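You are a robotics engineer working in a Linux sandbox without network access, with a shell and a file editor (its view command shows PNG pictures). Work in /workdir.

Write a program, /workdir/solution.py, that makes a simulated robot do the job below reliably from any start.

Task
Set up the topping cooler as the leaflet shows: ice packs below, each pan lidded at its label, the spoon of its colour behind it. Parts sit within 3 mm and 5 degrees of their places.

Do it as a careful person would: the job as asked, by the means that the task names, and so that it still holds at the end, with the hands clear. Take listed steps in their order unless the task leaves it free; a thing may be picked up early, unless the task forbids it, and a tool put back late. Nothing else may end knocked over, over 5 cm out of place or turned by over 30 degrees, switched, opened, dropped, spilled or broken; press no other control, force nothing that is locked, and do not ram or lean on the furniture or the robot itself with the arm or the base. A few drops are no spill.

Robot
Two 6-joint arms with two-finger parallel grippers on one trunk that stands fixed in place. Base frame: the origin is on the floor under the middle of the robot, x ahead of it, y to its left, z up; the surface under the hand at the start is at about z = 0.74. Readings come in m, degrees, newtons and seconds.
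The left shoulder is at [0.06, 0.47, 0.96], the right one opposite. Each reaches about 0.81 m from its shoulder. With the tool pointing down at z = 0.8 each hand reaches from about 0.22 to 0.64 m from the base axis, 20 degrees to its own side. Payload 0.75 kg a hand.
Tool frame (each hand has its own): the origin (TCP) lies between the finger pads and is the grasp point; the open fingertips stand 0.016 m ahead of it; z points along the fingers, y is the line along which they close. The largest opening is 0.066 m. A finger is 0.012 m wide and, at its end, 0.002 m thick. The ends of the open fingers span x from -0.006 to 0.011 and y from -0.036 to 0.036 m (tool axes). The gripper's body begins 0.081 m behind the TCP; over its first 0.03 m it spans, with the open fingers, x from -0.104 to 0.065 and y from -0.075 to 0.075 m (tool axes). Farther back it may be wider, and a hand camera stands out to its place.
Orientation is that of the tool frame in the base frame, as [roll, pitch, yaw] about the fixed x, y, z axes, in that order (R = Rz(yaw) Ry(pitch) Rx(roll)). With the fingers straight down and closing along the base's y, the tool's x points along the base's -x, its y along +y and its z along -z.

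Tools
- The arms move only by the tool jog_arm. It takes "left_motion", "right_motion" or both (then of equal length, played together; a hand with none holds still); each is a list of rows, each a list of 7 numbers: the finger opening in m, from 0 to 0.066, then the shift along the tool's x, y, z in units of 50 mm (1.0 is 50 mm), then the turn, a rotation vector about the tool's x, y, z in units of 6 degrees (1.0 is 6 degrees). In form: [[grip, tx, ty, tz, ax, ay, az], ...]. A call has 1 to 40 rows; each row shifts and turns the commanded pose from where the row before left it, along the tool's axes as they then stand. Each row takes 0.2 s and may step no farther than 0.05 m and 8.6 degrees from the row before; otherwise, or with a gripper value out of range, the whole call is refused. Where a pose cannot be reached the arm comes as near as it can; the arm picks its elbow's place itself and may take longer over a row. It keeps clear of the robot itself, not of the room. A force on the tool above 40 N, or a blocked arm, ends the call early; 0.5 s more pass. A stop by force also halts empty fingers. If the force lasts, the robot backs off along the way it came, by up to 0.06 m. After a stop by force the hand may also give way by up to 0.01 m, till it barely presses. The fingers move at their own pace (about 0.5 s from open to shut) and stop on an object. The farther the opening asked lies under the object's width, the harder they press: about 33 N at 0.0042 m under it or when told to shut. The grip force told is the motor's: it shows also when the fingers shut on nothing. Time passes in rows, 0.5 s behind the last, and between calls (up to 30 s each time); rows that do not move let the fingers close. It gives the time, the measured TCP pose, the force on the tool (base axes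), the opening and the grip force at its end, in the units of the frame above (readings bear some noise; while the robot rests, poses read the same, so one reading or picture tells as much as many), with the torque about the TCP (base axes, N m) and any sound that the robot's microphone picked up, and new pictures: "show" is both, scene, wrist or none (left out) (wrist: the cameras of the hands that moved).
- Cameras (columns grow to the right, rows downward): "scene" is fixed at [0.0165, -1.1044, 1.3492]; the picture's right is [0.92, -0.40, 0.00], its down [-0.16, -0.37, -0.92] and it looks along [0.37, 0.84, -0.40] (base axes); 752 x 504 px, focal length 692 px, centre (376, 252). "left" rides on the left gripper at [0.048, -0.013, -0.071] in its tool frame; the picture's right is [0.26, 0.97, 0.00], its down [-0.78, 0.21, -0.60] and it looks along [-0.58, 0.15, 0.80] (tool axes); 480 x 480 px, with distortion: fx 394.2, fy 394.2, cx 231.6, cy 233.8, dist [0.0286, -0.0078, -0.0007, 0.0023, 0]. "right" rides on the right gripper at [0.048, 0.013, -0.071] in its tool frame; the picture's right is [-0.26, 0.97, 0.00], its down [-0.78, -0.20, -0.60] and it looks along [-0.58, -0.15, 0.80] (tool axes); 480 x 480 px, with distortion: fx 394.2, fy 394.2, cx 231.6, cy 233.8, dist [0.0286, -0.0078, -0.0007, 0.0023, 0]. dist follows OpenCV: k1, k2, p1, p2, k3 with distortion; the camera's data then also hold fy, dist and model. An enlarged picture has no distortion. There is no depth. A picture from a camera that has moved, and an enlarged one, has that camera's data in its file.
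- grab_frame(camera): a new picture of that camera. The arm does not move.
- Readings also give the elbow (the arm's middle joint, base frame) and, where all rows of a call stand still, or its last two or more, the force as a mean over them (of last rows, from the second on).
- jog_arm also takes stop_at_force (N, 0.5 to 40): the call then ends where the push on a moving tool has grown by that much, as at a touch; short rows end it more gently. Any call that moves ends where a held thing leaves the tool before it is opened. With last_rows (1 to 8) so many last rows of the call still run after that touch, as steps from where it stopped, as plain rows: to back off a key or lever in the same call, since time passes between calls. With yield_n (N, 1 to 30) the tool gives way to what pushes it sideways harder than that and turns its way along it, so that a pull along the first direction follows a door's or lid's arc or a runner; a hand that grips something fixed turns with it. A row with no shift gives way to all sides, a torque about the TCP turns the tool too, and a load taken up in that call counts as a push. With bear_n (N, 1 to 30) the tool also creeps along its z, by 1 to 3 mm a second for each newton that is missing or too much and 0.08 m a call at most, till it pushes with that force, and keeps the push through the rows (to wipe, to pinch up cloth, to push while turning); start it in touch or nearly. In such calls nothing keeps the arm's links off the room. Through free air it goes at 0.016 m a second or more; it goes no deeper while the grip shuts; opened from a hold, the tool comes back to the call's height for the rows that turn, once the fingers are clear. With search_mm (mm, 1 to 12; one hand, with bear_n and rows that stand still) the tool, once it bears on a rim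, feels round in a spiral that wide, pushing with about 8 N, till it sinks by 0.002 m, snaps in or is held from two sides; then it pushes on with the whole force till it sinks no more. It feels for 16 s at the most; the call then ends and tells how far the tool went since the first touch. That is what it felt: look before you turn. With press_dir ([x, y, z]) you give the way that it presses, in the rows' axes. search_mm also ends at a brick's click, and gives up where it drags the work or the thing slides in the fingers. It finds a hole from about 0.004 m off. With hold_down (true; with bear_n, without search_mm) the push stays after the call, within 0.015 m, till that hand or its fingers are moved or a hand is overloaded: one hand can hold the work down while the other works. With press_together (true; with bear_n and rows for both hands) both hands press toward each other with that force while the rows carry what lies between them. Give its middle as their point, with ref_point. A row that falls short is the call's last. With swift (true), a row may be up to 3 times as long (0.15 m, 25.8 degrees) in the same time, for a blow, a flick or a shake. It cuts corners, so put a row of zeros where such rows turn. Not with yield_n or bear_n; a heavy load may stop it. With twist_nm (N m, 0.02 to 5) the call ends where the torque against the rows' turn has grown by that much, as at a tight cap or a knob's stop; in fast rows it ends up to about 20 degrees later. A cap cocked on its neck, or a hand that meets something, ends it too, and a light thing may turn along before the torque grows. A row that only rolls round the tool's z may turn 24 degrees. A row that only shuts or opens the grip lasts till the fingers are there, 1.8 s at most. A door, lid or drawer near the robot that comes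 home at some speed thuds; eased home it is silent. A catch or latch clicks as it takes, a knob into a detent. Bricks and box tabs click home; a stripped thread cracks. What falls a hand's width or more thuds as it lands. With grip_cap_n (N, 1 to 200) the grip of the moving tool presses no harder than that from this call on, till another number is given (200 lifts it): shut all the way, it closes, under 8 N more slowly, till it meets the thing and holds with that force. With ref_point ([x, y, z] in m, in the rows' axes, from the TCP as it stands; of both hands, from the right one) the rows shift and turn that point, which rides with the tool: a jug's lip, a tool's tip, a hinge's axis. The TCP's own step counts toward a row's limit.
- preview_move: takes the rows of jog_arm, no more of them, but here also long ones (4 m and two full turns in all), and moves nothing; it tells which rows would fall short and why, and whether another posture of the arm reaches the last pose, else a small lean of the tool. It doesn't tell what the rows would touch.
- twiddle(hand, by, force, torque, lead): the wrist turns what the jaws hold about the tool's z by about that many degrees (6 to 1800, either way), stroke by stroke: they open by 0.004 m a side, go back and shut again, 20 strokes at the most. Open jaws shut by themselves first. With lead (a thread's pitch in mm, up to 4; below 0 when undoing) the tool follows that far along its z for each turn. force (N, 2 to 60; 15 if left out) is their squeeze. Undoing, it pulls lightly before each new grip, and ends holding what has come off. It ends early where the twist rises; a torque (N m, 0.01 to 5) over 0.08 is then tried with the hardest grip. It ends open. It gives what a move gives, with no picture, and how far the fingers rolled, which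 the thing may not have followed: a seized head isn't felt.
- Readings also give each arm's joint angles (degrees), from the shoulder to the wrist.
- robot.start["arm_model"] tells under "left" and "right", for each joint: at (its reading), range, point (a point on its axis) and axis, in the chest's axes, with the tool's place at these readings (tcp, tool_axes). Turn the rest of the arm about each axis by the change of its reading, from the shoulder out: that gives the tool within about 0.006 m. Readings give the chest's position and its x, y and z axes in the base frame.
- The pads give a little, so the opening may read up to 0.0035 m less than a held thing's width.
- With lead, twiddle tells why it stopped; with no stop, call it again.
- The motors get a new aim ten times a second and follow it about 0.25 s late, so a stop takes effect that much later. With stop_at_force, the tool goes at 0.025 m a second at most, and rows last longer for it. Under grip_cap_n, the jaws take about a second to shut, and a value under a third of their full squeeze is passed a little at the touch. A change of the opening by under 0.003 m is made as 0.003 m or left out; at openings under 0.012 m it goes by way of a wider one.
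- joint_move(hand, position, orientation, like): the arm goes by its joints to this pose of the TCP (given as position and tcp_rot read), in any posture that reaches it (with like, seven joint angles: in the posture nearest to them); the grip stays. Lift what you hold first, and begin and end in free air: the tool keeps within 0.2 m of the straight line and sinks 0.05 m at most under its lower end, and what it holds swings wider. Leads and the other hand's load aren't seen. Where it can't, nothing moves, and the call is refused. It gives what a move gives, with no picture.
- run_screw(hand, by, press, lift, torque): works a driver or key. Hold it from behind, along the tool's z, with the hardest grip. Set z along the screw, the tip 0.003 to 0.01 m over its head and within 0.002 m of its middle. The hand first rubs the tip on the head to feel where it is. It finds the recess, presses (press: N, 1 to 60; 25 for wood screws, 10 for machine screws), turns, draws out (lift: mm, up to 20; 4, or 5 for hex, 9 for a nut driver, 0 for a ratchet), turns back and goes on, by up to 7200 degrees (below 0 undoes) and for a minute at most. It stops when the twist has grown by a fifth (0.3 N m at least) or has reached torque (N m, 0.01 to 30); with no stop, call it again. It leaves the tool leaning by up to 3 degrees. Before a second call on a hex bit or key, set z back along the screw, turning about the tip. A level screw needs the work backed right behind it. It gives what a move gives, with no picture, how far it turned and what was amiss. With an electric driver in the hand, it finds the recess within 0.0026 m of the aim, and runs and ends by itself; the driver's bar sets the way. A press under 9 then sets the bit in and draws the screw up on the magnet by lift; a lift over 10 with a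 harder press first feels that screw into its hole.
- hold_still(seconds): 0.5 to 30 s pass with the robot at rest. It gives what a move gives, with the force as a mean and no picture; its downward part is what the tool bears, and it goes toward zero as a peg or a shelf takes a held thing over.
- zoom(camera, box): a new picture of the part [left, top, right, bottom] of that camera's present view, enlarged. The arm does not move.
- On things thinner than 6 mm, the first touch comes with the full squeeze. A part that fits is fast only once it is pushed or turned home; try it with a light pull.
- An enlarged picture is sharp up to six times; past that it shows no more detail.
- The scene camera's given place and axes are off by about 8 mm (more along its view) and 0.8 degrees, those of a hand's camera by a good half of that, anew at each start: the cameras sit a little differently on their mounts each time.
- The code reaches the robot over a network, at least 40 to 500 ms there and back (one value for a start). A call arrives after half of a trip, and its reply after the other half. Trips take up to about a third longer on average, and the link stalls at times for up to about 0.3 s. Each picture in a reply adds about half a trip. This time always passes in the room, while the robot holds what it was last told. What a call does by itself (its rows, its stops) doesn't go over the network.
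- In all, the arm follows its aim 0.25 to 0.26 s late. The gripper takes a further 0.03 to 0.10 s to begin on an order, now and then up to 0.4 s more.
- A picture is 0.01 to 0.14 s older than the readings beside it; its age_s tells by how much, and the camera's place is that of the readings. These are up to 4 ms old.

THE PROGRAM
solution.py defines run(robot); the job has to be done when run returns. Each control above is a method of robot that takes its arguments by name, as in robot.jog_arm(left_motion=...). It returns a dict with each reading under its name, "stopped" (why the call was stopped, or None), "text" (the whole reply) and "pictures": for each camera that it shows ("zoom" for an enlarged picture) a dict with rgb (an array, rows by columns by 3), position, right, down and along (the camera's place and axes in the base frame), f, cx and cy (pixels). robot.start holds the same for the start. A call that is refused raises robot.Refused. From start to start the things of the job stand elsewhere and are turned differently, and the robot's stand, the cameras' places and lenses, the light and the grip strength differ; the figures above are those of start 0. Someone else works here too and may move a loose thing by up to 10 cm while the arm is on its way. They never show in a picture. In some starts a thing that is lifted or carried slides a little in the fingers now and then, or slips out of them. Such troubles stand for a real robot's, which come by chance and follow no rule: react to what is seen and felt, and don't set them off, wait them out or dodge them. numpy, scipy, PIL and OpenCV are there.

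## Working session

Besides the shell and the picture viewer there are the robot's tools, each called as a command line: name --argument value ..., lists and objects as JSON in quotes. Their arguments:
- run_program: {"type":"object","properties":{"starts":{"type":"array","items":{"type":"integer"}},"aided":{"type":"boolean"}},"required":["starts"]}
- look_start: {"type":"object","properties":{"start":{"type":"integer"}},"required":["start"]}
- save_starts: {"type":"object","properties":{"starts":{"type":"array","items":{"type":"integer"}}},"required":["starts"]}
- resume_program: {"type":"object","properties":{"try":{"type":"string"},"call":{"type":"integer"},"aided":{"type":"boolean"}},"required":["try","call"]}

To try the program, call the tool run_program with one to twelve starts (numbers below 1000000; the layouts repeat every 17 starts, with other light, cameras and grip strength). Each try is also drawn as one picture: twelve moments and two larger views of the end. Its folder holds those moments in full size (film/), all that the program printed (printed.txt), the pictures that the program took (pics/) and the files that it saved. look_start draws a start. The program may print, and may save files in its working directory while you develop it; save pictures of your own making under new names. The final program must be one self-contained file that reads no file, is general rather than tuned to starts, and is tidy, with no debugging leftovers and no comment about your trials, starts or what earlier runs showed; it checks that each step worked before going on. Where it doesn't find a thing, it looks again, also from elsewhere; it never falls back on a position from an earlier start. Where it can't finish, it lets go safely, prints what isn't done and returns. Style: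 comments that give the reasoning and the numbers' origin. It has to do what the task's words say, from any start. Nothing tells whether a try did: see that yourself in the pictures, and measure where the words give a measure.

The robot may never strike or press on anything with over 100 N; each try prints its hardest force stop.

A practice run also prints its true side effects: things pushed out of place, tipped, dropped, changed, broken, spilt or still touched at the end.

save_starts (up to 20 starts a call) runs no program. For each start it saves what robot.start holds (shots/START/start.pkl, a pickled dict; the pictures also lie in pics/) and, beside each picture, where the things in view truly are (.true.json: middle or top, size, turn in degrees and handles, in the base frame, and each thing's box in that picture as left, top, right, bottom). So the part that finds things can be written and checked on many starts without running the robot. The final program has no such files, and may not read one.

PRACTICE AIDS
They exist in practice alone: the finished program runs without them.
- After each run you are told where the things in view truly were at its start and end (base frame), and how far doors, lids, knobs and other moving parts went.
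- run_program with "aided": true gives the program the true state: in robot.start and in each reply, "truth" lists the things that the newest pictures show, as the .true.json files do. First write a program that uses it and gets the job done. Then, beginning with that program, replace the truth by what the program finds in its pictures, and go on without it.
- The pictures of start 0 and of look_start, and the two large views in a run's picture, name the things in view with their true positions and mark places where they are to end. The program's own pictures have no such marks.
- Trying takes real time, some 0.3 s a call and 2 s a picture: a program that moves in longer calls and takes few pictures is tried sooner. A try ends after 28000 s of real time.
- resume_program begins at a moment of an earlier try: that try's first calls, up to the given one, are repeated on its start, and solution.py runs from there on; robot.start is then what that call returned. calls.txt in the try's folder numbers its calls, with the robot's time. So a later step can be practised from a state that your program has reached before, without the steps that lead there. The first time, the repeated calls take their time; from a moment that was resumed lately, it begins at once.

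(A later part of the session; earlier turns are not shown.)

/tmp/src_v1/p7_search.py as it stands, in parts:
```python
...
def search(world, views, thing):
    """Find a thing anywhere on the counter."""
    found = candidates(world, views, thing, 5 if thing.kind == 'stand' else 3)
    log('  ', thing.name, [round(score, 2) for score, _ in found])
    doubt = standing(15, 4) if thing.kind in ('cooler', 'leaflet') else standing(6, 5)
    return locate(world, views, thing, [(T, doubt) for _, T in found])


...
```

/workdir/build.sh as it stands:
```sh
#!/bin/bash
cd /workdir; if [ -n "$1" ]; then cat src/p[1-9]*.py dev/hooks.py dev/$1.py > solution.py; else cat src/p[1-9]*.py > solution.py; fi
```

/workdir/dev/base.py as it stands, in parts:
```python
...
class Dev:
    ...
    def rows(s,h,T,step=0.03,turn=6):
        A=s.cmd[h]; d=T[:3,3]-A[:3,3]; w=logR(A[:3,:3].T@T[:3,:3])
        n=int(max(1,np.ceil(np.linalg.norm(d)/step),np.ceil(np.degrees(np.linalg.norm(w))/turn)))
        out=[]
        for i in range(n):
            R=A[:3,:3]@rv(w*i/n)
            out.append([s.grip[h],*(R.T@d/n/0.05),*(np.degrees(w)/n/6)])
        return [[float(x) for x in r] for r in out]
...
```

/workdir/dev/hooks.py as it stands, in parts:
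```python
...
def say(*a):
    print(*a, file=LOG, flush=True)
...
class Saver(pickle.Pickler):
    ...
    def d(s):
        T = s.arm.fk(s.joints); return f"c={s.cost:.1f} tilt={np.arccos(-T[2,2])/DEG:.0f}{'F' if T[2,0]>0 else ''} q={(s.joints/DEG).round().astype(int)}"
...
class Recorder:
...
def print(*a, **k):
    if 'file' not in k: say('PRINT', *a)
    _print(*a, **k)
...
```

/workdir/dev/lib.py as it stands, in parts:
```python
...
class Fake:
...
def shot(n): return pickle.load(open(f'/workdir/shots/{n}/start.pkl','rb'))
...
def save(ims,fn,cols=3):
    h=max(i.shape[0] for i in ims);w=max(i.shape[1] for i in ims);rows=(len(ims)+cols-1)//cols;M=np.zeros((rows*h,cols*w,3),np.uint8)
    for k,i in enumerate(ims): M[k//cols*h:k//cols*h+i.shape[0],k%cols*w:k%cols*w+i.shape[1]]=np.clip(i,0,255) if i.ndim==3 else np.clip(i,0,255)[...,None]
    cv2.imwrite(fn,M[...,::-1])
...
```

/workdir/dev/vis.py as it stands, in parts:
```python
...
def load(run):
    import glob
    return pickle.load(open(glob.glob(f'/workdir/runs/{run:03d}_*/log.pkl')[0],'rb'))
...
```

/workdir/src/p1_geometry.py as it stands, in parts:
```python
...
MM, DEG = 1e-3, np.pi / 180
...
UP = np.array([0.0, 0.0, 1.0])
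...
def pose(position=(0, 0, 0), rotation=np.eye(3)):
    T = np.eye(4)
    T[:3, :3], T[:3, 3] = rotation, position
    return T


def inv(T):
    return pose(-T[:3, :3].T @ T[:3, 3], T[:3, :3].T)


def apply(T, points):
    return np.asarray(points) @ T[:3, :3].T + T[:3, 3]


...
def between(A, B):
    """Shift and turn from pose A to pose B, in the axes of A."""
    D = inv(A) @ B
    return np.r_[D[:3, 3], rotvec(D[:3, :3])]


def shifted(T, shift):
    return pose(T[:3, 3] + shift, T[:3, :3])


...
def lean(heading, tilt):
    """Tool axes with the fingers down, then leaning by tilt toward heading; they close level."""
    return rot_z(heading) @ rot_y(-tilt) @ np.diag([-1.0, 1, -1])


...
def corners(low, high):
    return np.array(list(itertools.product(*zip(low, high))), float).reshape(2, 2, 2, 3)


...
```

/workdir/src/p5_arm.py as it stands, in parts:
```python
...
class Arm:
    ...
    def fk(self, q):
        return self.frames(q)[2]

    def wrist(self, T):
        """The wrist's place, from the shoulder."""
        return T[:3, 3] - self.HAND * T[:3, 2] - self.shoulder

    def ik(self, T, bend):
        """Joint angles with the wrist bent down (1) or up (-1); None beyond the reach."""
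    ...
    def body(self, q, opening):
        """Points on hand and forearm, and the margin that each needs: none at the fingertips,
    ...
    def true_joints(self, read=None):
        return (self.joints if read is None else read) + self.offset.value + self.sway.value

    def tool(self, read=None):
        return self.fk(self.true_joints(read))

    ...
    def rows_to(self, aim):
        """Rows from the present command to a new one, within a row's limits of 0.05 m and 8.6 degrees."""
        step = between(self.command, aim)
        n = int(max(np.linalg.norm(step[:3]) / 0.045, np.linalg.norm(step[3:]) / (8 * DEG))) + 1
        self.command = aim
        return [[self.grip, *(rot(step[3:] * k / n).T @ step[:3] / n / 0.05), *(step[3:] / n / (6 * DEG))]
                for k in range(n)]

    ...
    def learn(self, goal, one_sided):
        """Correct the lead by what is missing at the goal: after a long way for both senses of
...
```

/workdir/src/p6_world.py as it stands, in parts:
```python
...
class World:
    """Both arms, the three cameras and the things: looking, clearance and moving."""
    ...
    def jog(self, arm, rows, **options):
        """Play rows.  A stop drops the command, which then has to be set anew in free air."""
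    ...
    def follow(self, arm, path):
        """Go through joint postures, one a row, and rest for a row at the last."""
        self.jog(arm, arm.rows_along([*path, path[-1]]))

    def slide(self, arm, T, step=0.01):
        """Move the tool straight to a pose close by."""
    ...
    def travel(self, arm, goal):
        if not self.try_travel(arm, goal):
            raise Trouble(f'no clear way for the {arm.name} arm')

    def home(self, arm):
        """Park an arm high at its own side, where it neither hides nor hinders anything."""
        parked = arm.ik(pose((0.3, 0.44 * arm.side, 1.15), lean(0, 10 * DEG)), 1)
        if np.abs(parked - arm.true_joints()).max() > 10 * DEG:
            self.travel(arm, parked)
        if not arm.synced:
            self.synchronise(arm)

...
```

```bash
cd /workdir && cat > dev/e9.py <<'EOF'
def run(robot):
    R = Recorder(robot); W = World(R); W.ceiling = 0.9
    try:
        for arm in W.arms.values(): W.home(arm)
        arm = W.arms['left']
        W.travel(arm, np.array([-5, 35, 45, -25, 57, -110]) * DEG)
        base = arm.command.copy(); qb = arm.ik(base, 1)
        def go(Ts): W.jog(arm, [r for T in Ts for r in arm.rows_to(T)])
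        up = lambda h: shifted(base, UP * h * MM)
        for name, seq in (('one 10', [up(10), base, base]), ('two', [up(20), up(10), base, base]), ('tiny', [up(10), base] + [up(0.02), base] * 4), ('slow', [up(h) for h in range(10, -1, -1)])):
            out = []
            for k in range(7):
                go([up(30), up(30)]); go(seq); out.append((arm.joints - qb) / DEG); say(name, out[-1].round(2))
            say(name, 'std', np.std(out, 0).round(2))
        W.home(arm)
        import re
        rng = np.random.default_rng(1); data = []
        for name in ('right', 'left'):
            arm = W.arms[name]; s = -arm.side
            W.travel(arm, np.array([45 * s, 15, 100, 0, 50, 0]) * DEG)
            for k in range(70 if name == 'right' else 20):
                while True:
                    q = np.array([45 * s, rng.uniform(0, 62), rng.uniform(45, 140), rng.uniform(-70, 70), rng.uniform(25, 100), rng.uniform(-150, 150)]) * DEG
                    if 0.76 < arm.fk(q)[2, 3] < 1.05: break
                keep = arm.command; rows = []; qs = []
                for w in range(45, 101, 3):
                    q = q.copy(); q[0] = w * s * DEG; T = arm.fk(q); step = between(arm.command, T); arm.command = T; qs.append(q)
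                    rows.append([0.066, *map(float, step[:3] / 0.05), *map(float, step[3:] / (6 * DEG))])
                arm.command = keep
                try: text = R.preview_move(**{name + '_motion': rows})['text']
                except R.Refused: continue
                data.append((name, qs, text))
            W.home(arm)
        pickle.dump(data, open('body.pkl', 'wb'))
    except Exception: print(traceback.format_exc())
    finally: R.save()
EOF
./build.sh e9
```

```text
(no output)
```

run_program --starts '[0]' --aided true

```text
start 0: the program ran to its end; ended at 160 s after 156 calls; force stops 0; side effects: none; picture: runs/016_start0/film.png
truly, at the start (base frame, m): ice pack middle [0.413, 0.289, 0.75], turned -115.0 degrees; ice pack middle [0.524, 0.303, 0.75], turned -101.0 degrees; pan frame middle [0.727, 0.374, 0.746], turned -99.0 degrees; strawberry pan middle [0.412, -0.36, 0.77], turned -116.0 degrees; topping lid middle [0.616, -0.142, 0.753], turned -77.0 degrees; red topping spoon middle [0.543, 0.416, 0.81], turned -86.0 degrees; blueberry pan middle [0.478, -0.114, 0.77], turned -81.0 degrees; topping lid middle [0.631, -0.239, 0.753], turned -89.0 degrees; blue topping spoon middle [0.588, 0.419, 0.81], turned -86.0 degrees; chocolate chip pan middle [0.408, -0.22, 0.77], turned -97.0 degrees; topping lid middle [0.576, -0.335, 0.753], turned -87.0 degrees; brown topping spoon middle [0.498, 0.413, 0.81], turned -86.0 degrees; spoon drying stand middle [0.539, 0.416, 0.765], turned -86.0 degrees; topping cooler middle [0.544, 0.07, 0.776], turned -90.0 degrees
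truly, at the end (base frame, m): ice pack middle [0.413, 0.289, 0.75], turned -115.0 degrees; ice pack middle [0.524, 0.303, 0.75], turned -101.0 degrees; pan frame middle [0.727, 0.374, 0.746], turned -99.0 degrees; strawberry pan middle [0.412, -0.36, 0.77], turned -116.0 degrees; topping lid middle [0.616, -0.142, 0.753], turned -77.0 degrees; red topping spoon middle [0.543, 0.416, 0.81], turned -86.0 degrees; blueberry pan middle [0.478, -0.114, 0.77], turned -81.0 degrees; topping lid middle [0.631, -0.239, 0.753], turned -89.0 degrees; blue topping spoon middle [0.588, 0.419, 0.81], turned -86.0 degrees; chocolate chip pan middle [0.408, -0.22, 0.77], turned -97.0 degrees; topping lid middle [0.576, -0.335, 0.753], turned -87.0 degrees; brown topping spoon middle [0.498, 0.413, 0.81], turned -86.0 degrees
```

```bash
cd /workdir && cat runs/016_start0/log.txt | cut -c1-200; cd dev; cat > t22.py <<'EOF'
from lib import *
import re
D=pickle.load(open('/workdir/runs/016_start0/body.pkl','rb'));W=World(Fake(shot(0)))
for name,qs,text in D[:45]:
    m=re.search(r'\(row (\d+): ([^;]*); short by ([\d.]+)',text);A=W.arms[name]
    if not m: print(name,'free',(qs[-1]/DEG).round(),A.fk(qs[-1])[:3,3],A.wrist(A.fk(qs[-1]))+A.shoulder);continue
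    k=int(m[1])-1;T=A.fk(qs[k]);print(name,k,m[2][-12:],m[3],(qs[k]/DEG).round(),T[:3,3],A.wrist(T)+A.shoulder)
EOF
python t22.py
```

```text
      travel left 17 [ -8. -26.  98.   1.  98.  -8.] [ 0.75  0.61 -0.02 -1.03  0.07  0.48]
      travel right 14 [  8. -26.  98.  -1.  98.   8.] [ 0.77  0.73  0.01 -0.71  0.06  0.48]
      travel left 25 [  -5.   35.   45.  -25.   57. -110.] [ 0.09 -0.39  0.75 -0.27 -0.59  0.29]
one 10 [-0.25  2.38 -0.29  0.44  0.78 -0.45]
one 10 [-0.17  2.89 -1.07  0.49  1.11 -0.59]
one 10 [-0.15  2.31  0.12  0.26  0.44 -0.29]
one 10 [-0.1   2.61 -0.6   0.39  0.97 -0.43]
one 10 [-0.11  2.54 -0.75  0.53  1.12 -0.64]
one 10 [-0.09  2.11  0.01  0.37  0.7  -0.49]
one 10 [-0.03  2.01  0.43  0.17  0.49 -0.16]
one 10 std [0.06 0.28 0.49 0.12 0.26 0.16]
two [-0.01  2.13 -0.01  0.24  0.78 -0.3 ]
two [-0.01  1.84  0.73  0.15  0.42 -0.16]
two [ 0.02  1.6   1.18  0.14  0.2  -0.12]
two [-0.02  1.59  1.12  0.28  0.28 -0.19]
two [ 0.03  1.97  0.57  0.2   0.44 -0.24]
two [ 0.05  1.76  0.85  0.1   0.41 -0.07]
two [ 0.05  1.37  1.32  0.15  0.29 -0.14]
two std [0.03 0.24 0.42 0.06 0.17 0.07]
tiny [ 0.03  1.7   0.84  0.27  0.39 -0.34]
tiny [ 0.07  1.32  1.37  0.06  0.35 -0.01]
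tiny [0.1  1.39 1.51 0.05 0.13 0.03]
tiny [0.12 1.59 1.12 0.02 0.36 0.05]
tiny [ 0.1   1.1   2.06 -0.01 -0.1   0.15]
tiny [ 0.14  1.27  1.71 -0.07  0.12  0.21]
tiny [ 0.2   1.93  0.64 -0.    0.51  0.07]
tiny std [0.05 0.26 0.46 0.1  0.19 0.16]
slow [0.16 1.56 1.3  0.02 0.19 0.07]
slow [ 0.15  1.38  1.36  0.1   0.2  -0.03]
slow [0.16 1.19 1.66 0.07 0.11 0.03]
slow [ 0.19  1.    2.13 -0.08 -0.04  0.24]
slow [ 0.24  0.91  2.37 -0.15 -0.15  0.36]
slow [ 0.19  0.75  2.17 -0.01  0.01  0.19]
slow [ 0.21  0.82  2.14 -0.    0.03  0.15]
slow std [0.03 0.28 0.4  0.08 0.12 0.12]
      travel left 25 [ -8. -26.  98.   1.  98.  -8.] [-0.37  0.57 -0.36  0.24 -0.49 -0.53]
      travel right 21 [ 45.  15. 100.   0.  50.   0.] [ 0.14 -0.08 -0.15 -0.3  -0.37  0.33]
      travel right 21 [  8. -26.  98.  -1.  98.   8.] [-0.26 -0.17  0.18  0.16  0.08 -0.23]
      travel left 21 [-45.  15. 100.   0.  50.   0.] [ 0.85  1.   -1.66 -0.03  0.76  0.84]
      travel left 21 [ -8. -26.  98.   1.  98.  -8.] [-0.35  0.01  0.22 -0.16 -0.45 -0.08]
right 0 robot's body 0.012 [ 45.  32. 135. -50.  96. -56.] [ 0.271 -0.474  0.884] [ 0.255 -0.275  0.891]
right 4 robot's body 0.009 [  57.   26.  124.  -13.   66. -142.] [ 0.215 -0.305  0.784] [ 0.243 -0.188  0.943]
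right 8 robot's body 0.01 [ 69.  47.  72.  -2.  99. 138.] [ 0.211 -0.096  0.821] [0.247 0.018 0.982]
right free [99. 32. 56. 17. 83. 34.] [-0.083  0.054  1.005] [-0.02   0.033  1.193]
right 10 robot's body 0.005 [  75.   57.   49.    4.   59. -131.] [0.21  0.136 0.8  ] [0.208 0.083 0.993]
right 7 robot's body 0.004 [66. 32. 94. 35. 36. 96.] [0.213 0.042 0.84 ] [ 0.244 -0.056  1.012]
right 2 robot's body 0.015 [ 51.  42. 120. -43.  85. -93.] [ 0.295 -0.397  0.795] [ 0.273 -0.207  0.856]
right free [ 99.   5. 126.  51.  91.  -8.] [-0.128 -0.272  0.962] [ 0.011 -0.163  1.056]
right free [99. 41. 68. 38. 41. 99.] [-0.118  0.143  0.901] [-0.022  0.048  1.049]
right free [ 99.   4. 123. -47.  53. -55.] [ 0.121 -0.108  0.914] [ 0.01  -0.156  1.073]
right free [ 99.  43.  62. -15.  25. -71.] [-0.027  0.216  0.936] [-0.024  0.061  1.063]
right 5 robot's body 0.01 [60. 41. 86. 51. 72. 93.] [0.161 0.002 0.839] [ 0.301 -0.053  0.971]
right free [ 99.  21.  97. -43. 100. -77.] [ 0.14  -0.122  0.965] [-0.007 -0.046  1.078]
right free [ 99.  19. 100.  66.  83.  87.] [-0.182 -0.104  0.995] [-0.005 -0.057  1.077]
right 1 robot's body 0.021 [ 48.  47. 102.  58.  77.   0.] [ 0.173 -0.097  0.772] [ 0.338 -0.161  0.864]
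right 6 robot's body 0.008 [  63.   49.   73.   38.   64. -105.] [0.197 0.042 0.789] [ 0.296 -0.007  0.956]
right 13 robot's body 0.029 [ 84.  45.  63. -15.  42. 102.] [0.162 0.163 0.863] [0.116 0.067 1.034]
right 0 robot's body 0.104 [ 45.  24. 138.  18.  77.   6.] [ 0.095 -0.352  0.824] [ 0.252 -0.278  0.924]
right free [ 99.  31.  47.  -1.  98. -64.] [-0.017  0.039  1.049] [-0.018  0.024  1.249]
right 10 robot's body 0.004 [  75.   46.   87.  -41.   93. -145.] [ 0.28  -0.152  0.814] [ 0.183 -0.01   0.917]
right 3 robot's body 0.009 [ 54.  19. 140. -33.  89.  32.] [ 0.212 -0.447  0.88 ] [ 0.214 -0.258  0.945]
right free [ 99.  28.  80.  -3.  35. -83.] [-0.027  0.123  0.946] [-0.015  0.002  1.105]
right free [ 99.  35.  82.  41.  70. 108.] [-0.137 -0.011  0.88 ] [-0.016  0.012  1.037]
right 5 robot's body 0.009 [ 60.  45. 102. -30.  84. -75.] [ 0.287 -0.275  0.764] [ 0.268 -0.109  0.875]
right 0 robot's body 0.005 [ 45.   5. 136.   6.  83.   9.] [ 0.141 -0.362  0.878] [ 0.252 -0.278  1.021]
right free [ 99.  38.  48. -44.  76.  21.] [0.1   0.133 1.044] [-0.023  0.054  1.18 ]
right 13 robot's body 0.008 [  84.   10.  135.  -48.   63. -107.] [ 0.217 -0.251  0.857] [ 0.089 -0.191  0.999]
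right free [ 99.  44.  71. -51.  28. -98.] [0.031 0.189 0.872] [-0.022  0.047  1.002]
right free [ 99.  12.  96.  -7.  97. 136.] [ 0.033 -0.148  0.969] [-0.003 -0.069  1.149]
right 0 robot's body 0.083 [  45.   49.  109.   48.   95. -143.] [ 0.13 -0.19  0.8 ] [ 0.327 -0.203  0.832]
right free [  99.   38.   48.  -10.   76. -103.] [0.001 0.118 0.996] [-0.023  0.053  1.183]
right 5 robot's body 0.01 [  60.    5.  133.   17.   34. -116.] [ 0.191 -0.178  0.835] [ 0.203 -0.222  1.03 ]
right free [ 99.  17.  97.   8.  62. -23.] [-0.032 -0.049  0.907] [-0.005 -0.057  1.105]
right 0 robot's body 0.102 [  45.   36.  137.   -6.   88. -133.] [ 0.121 -0.438  0.838] [ 0.246 -0.284  0.871]
right free [ 99.  24.  98.  17.  44. -30.] [-0.055 -0.     0.862] [-0.007 -0.045  1.05 ]
right free [ 99.  17. 100.  43.  45. -65.] [-0.112  0.001  0.939] [-0.004 -0.063  1.096]
right 7 robot's body 0.009 [ 66.  51. 116. -52.  85.  99.] [ 0.295 -0.33   0.767] [ 0.198 -0.161  0.81 ]
right free [ 99.  11. 105. -42.  43.  -2.] [0.077 0.013 0.959] [-0.    -0.088  1.114]
right 10 robot's body 0.026 [75. 32. 91.  6. 41. 84.] [0.182 0.035 0.827] [ 0.18  -0.023  1.019]
right 2 robot's body 0.013 [ 51.  17. 132.   2.  48. -98.] [ 0.209 -0.278  0.78 ] [ 0.249 -0.236  0.972]
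right free [  99.   30.   81.   17.   62. -139.] [-0.071  0.024  0.892] [-0.015  0.006  1.083]
right 18 robot's body 0.004 [ 99.  52.  50.  46.  86. 127.] [-0.168  0.053  0.9  ] [-0.029  0.089  1.039]
right free [99. 41. 60. -8. 58. 40.] [-0.011  0.133  0.901] [-0.024  0.06   1.087]
right 12 robot's body 0.019 [ 81.  24. 109. -41.  52.  13.] [ 0.226 -0.085  0.836] [ 0.122 -0.08   1.007]
right free [ 99.  22. 135.  44.  98. -91.] [-0.097 -0.35   0.91 ] [ 0.015 -0.188  0.939]
```

```bash
cd /workdir/dev; cat > t22.py <<'EOF'
from lib import *
import re
D=pickle.load(open('/workdir/runs/016_start0/body.pkl','rb'));W=World(Fake(shot(0)))
free=[];hit=[]
for name,qs,text in D:
    m=re.search(r'\(row (\d+): ([^;]*); short by ([\d.]+)',text);A=W.arms[name]
    k=int(m[1])-1 if m else len(qs)
    if m and 'body' not in m[2]: print(text);continue
    free+=[(A.body(q,.066)[0],q,name) for q in qs[:k]]
    if m: hit.append((A.body(qs[k],.066)[0],qs[k],name))
print(len(free),len(hit))
def low(P,X): 
    z=P[P[:,0]<X,2]; return z.min() if len(z) else 2
for X in np.arange(.17,.23,.005):
    f=np.sort([low(P,X) for P,_,_ in free]);h=np.sort([low(P,X) for P,_,_ in hit])
    print(round(X,3),f[:8].round(3),h[-14:].round(3))
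X=.215
for P,q,n in hit:
    if low(P,X)>.845: print('odd',n,(q/DEG).round(),low(P,X),np.linalg.norm(P[:,:2]-W.arms[n].shoulder[:2],axis=1).min())
for Z in (.8,.82,.83,.84):
    g=lambda P:P[P[:,2]<Z,0].min() if (P[:,2]<Z).any() else 1
    print(Z,np.sort([g(P) for P,_,_ in free])[:10].round(3))
EOF
python t22.py
cd /workdir && cat > dev/e9.py <<'EOF'
def run(robot):
    R = Recorder(robot); W = World(R); W.ceiling = 0.9
    try:
        for arm in W.arms.values(): W.home(arm)
        arm = W.arms['left']; rng = np.random.default_rng(0)
        def step(T, points, variant, k):
            weight = np.tile((1, 1, 0.5), len(points)) / np.sqrt(len(points))
            q = arm.true_joints(); here = apply(arm.fk(q), points)
            miss = (apply(T, points) - here).ravel() * weight
            J = np.array([(apply(arm.fk(q + d), points) - here).ravel() * weight / 1e-5 for d in np.eye(6) * 1e-5]).T
            if variant == 'A':
                g = W.slide(arm, T); arm.learn(g, True); return
            def solve(held):
                damping = np.full(6, 0.02); damping[list(held)] = 1e3
                d = np.linalg.solve(J.T @ J + np.diag(damping ** 2), J.T @ miss)
                return np.sum((miss - J @ d) ** 2) + sum(((0, 1.0, 1.3)[j] * MM) ** 2 for j in (1, 2) if j not in held), d
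            d = min((solve(h) for h in ((), (1,), (2,), (1, 2))), key=lambda s: s[0])[1]
            if variant == 'D': d = solve(())[1]
            arm.sense = np.zeros(6); arm.play = np.zeros(6)
            W.follow(arm, [q + d])
            gain = {'B': 0.5, 'C': 0.25, 'D': 0.4}[variant]
            arm.bias = arm.bias + gain * np.clip(q + d - arm.true_joints(), -DEG, DEG)
        for x, y, z, h, t in ((0.6, 0.3, 1.0, 0, 25), (0.45, 0.2, 0.98, 0, 20)):
            T0 = pose((x, y, z), lean((h + 180) * DEG, -t * DEG)); q0 = arm.ik(T0, 1); say((q0 / DEG).round())
            W.travel(arm, q0)
            points = apply(inv(T0), corners((-0.055, -0.029, -0.04), (0.055, 0.029, -0.02)).reshape(8, 3) + T0[:3, 3])
            res = {v: [] for v in 'ABCD'}
            for n in range(5):
                for v in 'ABCD':
                    W.slide(arm, shifted(T0, UP * 0.03)); T = shifted(T0, rng.normal(size=3) * 2 * MM); W.slide(arm, T); out = []
                    for k in range(8):
                        e = apply(arm.tool(), points) - apply(T, points); out.append((np.linalg.norm(e[:, :2], axis=1).max() / MM, np.abs(e[:, 2]).max() / MM))
                        if k < 7: step(T, points, v, k)
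                    res[v].append(out)
            for v in 'ABCD':
                r = np.array(res[v]); say(v, 'lateral', r[:, :, 0].mean(0).round(1), 'vertical', r[:, :, 1].mean(0).round(1), 'good', ((r[:, 1:, 0] < 1) & (r[:, 1:, 1] < 2)).mean().round(2), 'max', r[:, 1:].max((0, 1)).round(1))
    except Exception: print(traceback.format_exc())
    finally: R.save()
EOF
./build.sh e9
```

```text
left hand would fall short: row 1, 2, 3, 4, 5, 6, 7, 8, 9, 10, 11, 12, 13, 14, 15, 16, 17, 18, 19 (row 1: joint 6 at its end (1 is at the shoulder); short by 0.141 m and 74.0 degrees; no clear posture reaches the last pose from here)
1088 49
0.17 [0.735 0.736 0.755 0.792 0.819 0.829 0.829 0.831] [0.841 0.842 0.843 0.844 0.849 0.852 0.853 0.86  0.863 0.869 0.874 0.916 0.934 1.04 ]
0.175 [0.727 0.735 0.735 0.749 0.792 0.819 0.821 0.823] [0.834 0.834 0.835 0.836 0.838 0.839 0.842 0.844 0.845 0.848 0.863 0.869 0.916 0.93 ]
0.18 [0.726 0.726 0.735 0.747 0.792 0.813 0.816 0.817] [0.827 0.828 0.829 0.83  0.831 0.833 0.834 0.834 0.835 0.838 0.841 0.863 0.869 0.916]
0.185 [0.718 0.726 0.726 0.747 0.772 0.792 0.798 0.805] [0.821 0.823 0.823 0.827 0.829 0.831 0.831 0.833 0.834 0.836 0.841 0.863 0.869 0.916]
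0.19 [0.718 0.718 0.726 0.747 0.771 0.772 0.784 0.786] [0.82  0.822 0.823 0.826 0.827 0.829 0.831 0.831 0.833 0.834 0.841 0.863 0.869 0.916]
0.195 [0.709 0.718 0.718 0.747 0.768 0.771 0.772 0.775] [0.82  0.822 0.823 0.824 0.827 0.827 0.83  0.831 0.831 0.834 0.841 0.863 0.869 0.916]
0.2 [0.709 0.709 0.718 0.747 0.766 0.768 0.771 0.771] [0.82  0.822 0.822 0.823 0.826 0.827 0.827 0.831 0.831 0.834 0.841 0.863 0.869 0.916]
0.205 [0.7   0.709 0.709 0.747 0.753 0.755 0.763 0.771] [0.82  0.821 0.822 0.823 0.825 0.825 0.827 0.831 0.831 0.834 0.841 0.863 0.869 0.916]
0.21 [0.7   0.7   0.709 0.741 0.747 0.753 0.761 0.763] [0.82  0.821 0.822 0.822 0.822 0.823 0.827 0.831 0.831 0.834 0.841 0.863 0.869 0.916]
0.215 [0.691 0.7   0.7   0.738 0.747 0.752 0.753 0.753] [0.82  0.82  0.821 0.822 0.822 0.823 0.827 0.831 0.831 0.834 0.841 0.863 0.869 0.916]
0.22 [0.691 0.691 0.7   0.735 0.741 0.747 0.752 0.752] [0.818 0.82  0.821 0.822 0.822 0.823 0.827 0.831 0.831 0.834 0.841 0.863 0.869 0.916]
0.225 [0.691 0.691 0.691 0.735 0.738 0.747 0.752 0.752] [0.818 0.82  0.821 0.822 0.822 0.823 0.827 0.831 0.831 0.834 0.841 0.863 0.869 0.916]
odd right [ 45.   5. 136.   6.  83.   9.] 0.8628226255282608 0.03922252524326686
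odd right [ 99.  52.  50.  46.  86. 127.] 0.8685121877640652 0.23621886119375163
odd left [-99.  47.  52. -51.  81.  62.] 0.9155667458838628 0.2245500510730736
0.8 [0.165 0.166 0.169 0.17  0.174 0.181 0.182 0.187 0.187 0.187]
0.82 [0.161 0.164 0.165 0.169 0.17  0.174 0.176 0.176 0.179 0.18 ]
0.83 [0.152 0.163 0.163 0.164 0.165 0.169 0.17  0.173 0.174 0.174]
0.84 [0.146 0.153 0.157 0.162 0.165 0.169 0.169 0.169 0.17  0.172]
```

run_program --starts '[0,5]' --aided true

```text
start 0: the program ran to its end; ended at 474 s after 366 calls; force stops 0; side effects: none; picture: runs/017_start0/film.png
truly, at the start (base frame, m): ice pack middle [0.413, 0.289, 0.75], turned -115.0 degrees; ice pack middle [0.524, 0.303, 0.75], turned -101.0 degrees; pan frame middle [0.727, 0.374, 0.746], turned -99.0 degrees; strawberry pan middle [0.412, -0.36, 0.77], turned -116.0 degrees; topping lid middle [0.616, -0.142, 0.753], turned -77.0 degrees; red topping spoon middle [0.543, 0.416, 0.81], turned -86.0 degrees; blueberry pan middle [0.478, -0.114, 0.77], turned -81.0 degrees; topping lid middle [0.631, -0.239, 0.753], turned -89.0 degrees; blue topping spoon middle [0.588, 0.419, 0.81], turned -86.0 degrees; chocolate chip pan middle [0.408, -0.22, 0.77], turned -97.0 degrees; topping lid middle [0.576, -0.335, 0.753], turned -87.0 degrees; brown topping spoon middle [0.498, 0.413, 0.81], turned -86.0 degrees; spoon drying stand middle [0.539, 0.416, 0.765], turned -86.0 degrees; topping cooler middle [0.544, 0.07, 0.776], turned -90.0 degrees
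truly, at the end (base frame, m): ice pack middle [0.413, 0.289, 0.75], turned -115.0 degrees; ice pack middle [0.524, 0.303, 0.75], turned -101.0 degrees; pan frame middle [0.727, 0.374, 0.746], turned -99.0 degrees; strawberry pan middle [0.412, -0.36, 0.77], turned -116.0 degrees; topping lid middle [0.616, -0.142, 0.753], turned -77.0 degrees; red topping spoon middle [0.543, 0.416, 0.81], turned -86.0 degrees; blueberry pan middle [0.478, -0.114, 0.77], turned -81.0 degrees; topping lid middle [0.631, -0.239, 0.753], turned -89.0 degrees; blue topping spoon middle [0.588, 0.419, 0.81], turned -86.0 degrees; chocolate chip pan middle [0.408, -0.22, 0.77], turned -97.0 degrees; topping lid middle [0.576, -0.335, 0.753], turned -87.0 degrees; brown topping spoon middle [0.498, 0.413, 0.81], turned -86.0 degrees; topping cooler middle [0.544, 0.07, 0.776], turned -90.0 degrees; spoon drying stand middle [0.539, 0.416, 0.765], turned -86.0 degrees

start 5: the program ran to its end; ended at 460 s after 366 calls; force stops 0; side effects: none; picture: runs/017_start5/film.png
truly, at the start (base frame, m): ice pack middle [0.416, 0.336, 0.75], turned -91.0 degrees; ice pack middle [0.527, 0.368, 0.75], turned -67.0 degrees; pan frame middle [0.749, 0.438, 0.746], turned 160.0 degrees; strawberry pan middle [0.5, -0.309, 0.77], turned -94.0 degrees; topping lid middle [0.604, -0.085, 0.753], turned -92.0 degrees; red topping spoon middle [0.419, 0.508, 0.81], turned -95.0 degrees; blueberry pan middle [0.452, -0.067, 0.77], turned -99.0 degrees; topping lid middle [0.642, -0.17, 0.753], turned -96.0 degrees; blue topping spoon middle [0.464, 0.504, 0.81], turned -95.0 degrees; chocolate chip pan middle [0.482, -0.186, 0.77], turned -73.0 degrees; topping lid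 middle [0.719, -0.289, 0.753], turned -72.0 degrees; brown topping spoon middle [0.374, 0.512, 0.81], turned -95.0 degrees; topping cooler middle [0.544, 0.12, 0.776], turned -90.0 degrees
truly, at the end (base frame, m): ice pack middle [0.416, 0.336, 0.75], turned -91.0 degrees; ice pack middle [0.527, 0.368, 0.75], turned -67.0 degrees; pan frame middle [0.749, 0.438, 0.746], turned 160.0 degrees; strawberry pan middle [0.5, -0.309, 0.77], turned -94.0 degrees; topping lid middle [0.604, -0.085, 0.753], turned -92.0 degrees; blueberry pan middle [0.452, -0.067, 0.77], turned -99.0 degrees; topping lid middle [0.642, -0.17, 0.753], turned -96.0 degrees; chocolate chip pan middle [0.482, -0.186, 0.77], turned -73.0 degrees; topping lid middle [0.719, -0.289, 0.753], turned -72.0 degrees; brown topping spoon middle [0.374, 0.512, 0.81], turned -95.0 degrees; topping cooler middle [0.544, 0.12, 0.776], turned -90.0 degrees; spoon drying stand middle [0.415, 0.508, 0.765], turned -95.0 degrees; topping cooler leaflet middle [0.818, 0.042, 0.873], turned -89.0 degrees
```

```bash
cd /workdir && cat runs/017_start*/log.txt | grep -v travel | cut -c1-200
```

```text
[-20.  26.  68.  10.  63. 157.]
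A lateral [1.  1.2 0.9 1.1 0.8 0.8 0.9 1.1] vertical [1.5 1.3 1.  1.4 1.9 0.7 1.  0.6] good 0.54 max [2.  3.4]
B lateral [1.5 1.1 0.8 1.1 1.4 1.1 1.4 1.2] vertical [1.7 2.2 1.2 1.2 1.3 1.2 1.3 1.3] good 0.37 max [2.4 3.9]
C lateral [1.1 1.2 1.  1.  1.  1.  0.9 0.9] vertical [1.4 1.2 1.8 2.1 1.7 1.7 2.1 2. ] good 0.34 max [1.8 3.8]
D lateral [0.8 1.  0.8 0.6 0.9 1.  1.  1.1] vertical [1.2 1.  1.4 1.2 2.  1.6 1.4 1.4] good 0.43 max [2.7 3.4]
[-40.  14.  90.  14.  62. 135.]
A lateral [1.3 1.  1.2 1.4 1.4 0.9 1.5 1.9] vertical [1.1 1.1 0.8 1.2 1.3 0.8 1.4 0.9] good 0.29 max [2.4 3.2]
B lateral [1.  1.  0.9 1.  1.1 1.  1.  0.7] vertical [1.7 1.5 1.5 1.6 1.5 1.6 1.6 1.6] good 0.54 max [2.3 2.6]
C lateral [1.1 1.2 1.  0.9 0.6 0.8 0.6 0.6] vertical [1.2 1.2 1.1 1.1 1.  1.  1.2 0.7] good 0.6 max [1.7 3.2]
D lateral [1.1 0.8 0.8 0.7 0.8 0.8 0.4 0.7] vertical [0.8 0.9 0.5 0.5 0.6 0.9 0.9 0.7] good 0.71 max [1.5 1.7]
[-20.  26.  68.  10.  63. 157.]
A lateral [0.8 1.4 1.2 1.3 2.  2.  1.3 1.1] vertical [1.4 1.6 1.2 1.4 2.8 1.5 2.  1.4] good 0.14 max [4.6 4.6]
B lateral [1.  1.2 1.1 1.  1.  0.9 1.3 1.4] vertical [1.1 1.  1.5 1.5 1.3 1.6 0.8 0.9] good 0.49 max [2.3 4.4]
C lateral [1.  0.9 0.9 0.8 0.7 0.9 0.8 1. ] vertical [0.7 1.4 1.1 1.2 1.2 1.1 1.1 1.2] good 0.69 max [2.2 1.8]
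D lateral [0.9 0.8 1.6 1.2 1.1 0.9 1.6 1.2] vertical [1.2 1.  1.8 1.6 1.2 1.  1.4 1.2] good 0.54 max [3.4 5.1]
[-40.  14.  90.  14.  62. 135.]
A lateral [1.  0.8 1.  0.9 0.8 1.2 1.2 1.5] vertical [1.  1.4 0.6 1.2 1.5 1.7 0.8 1.7] good 0.49 max [2.3 3.3]
B lateral [1.7 1.  1.  0.8 0.9 1.  0.9 1.1] vertical [2.7 1.8 1.6 1.6 1.6 1.7 1.8 1.9] good 0.26 max [2.  3.3]
C lateral [1.3 1.1 1.1 0.9 0.8 0.7 1.1 1.1] vertical [0.6 0.9 0.8 0.7 0.7 0.7 0.9 0.9] good 0.54 max [2.4 1.7]
D lateral [1.3 1.  1.  0.9 1.  0.8 0.9 0.6] vertical [1.3 0.6 0.9 1.3 0.9 0.8 0.7 0.4] good 0.71 max [2.4 2. ]
```

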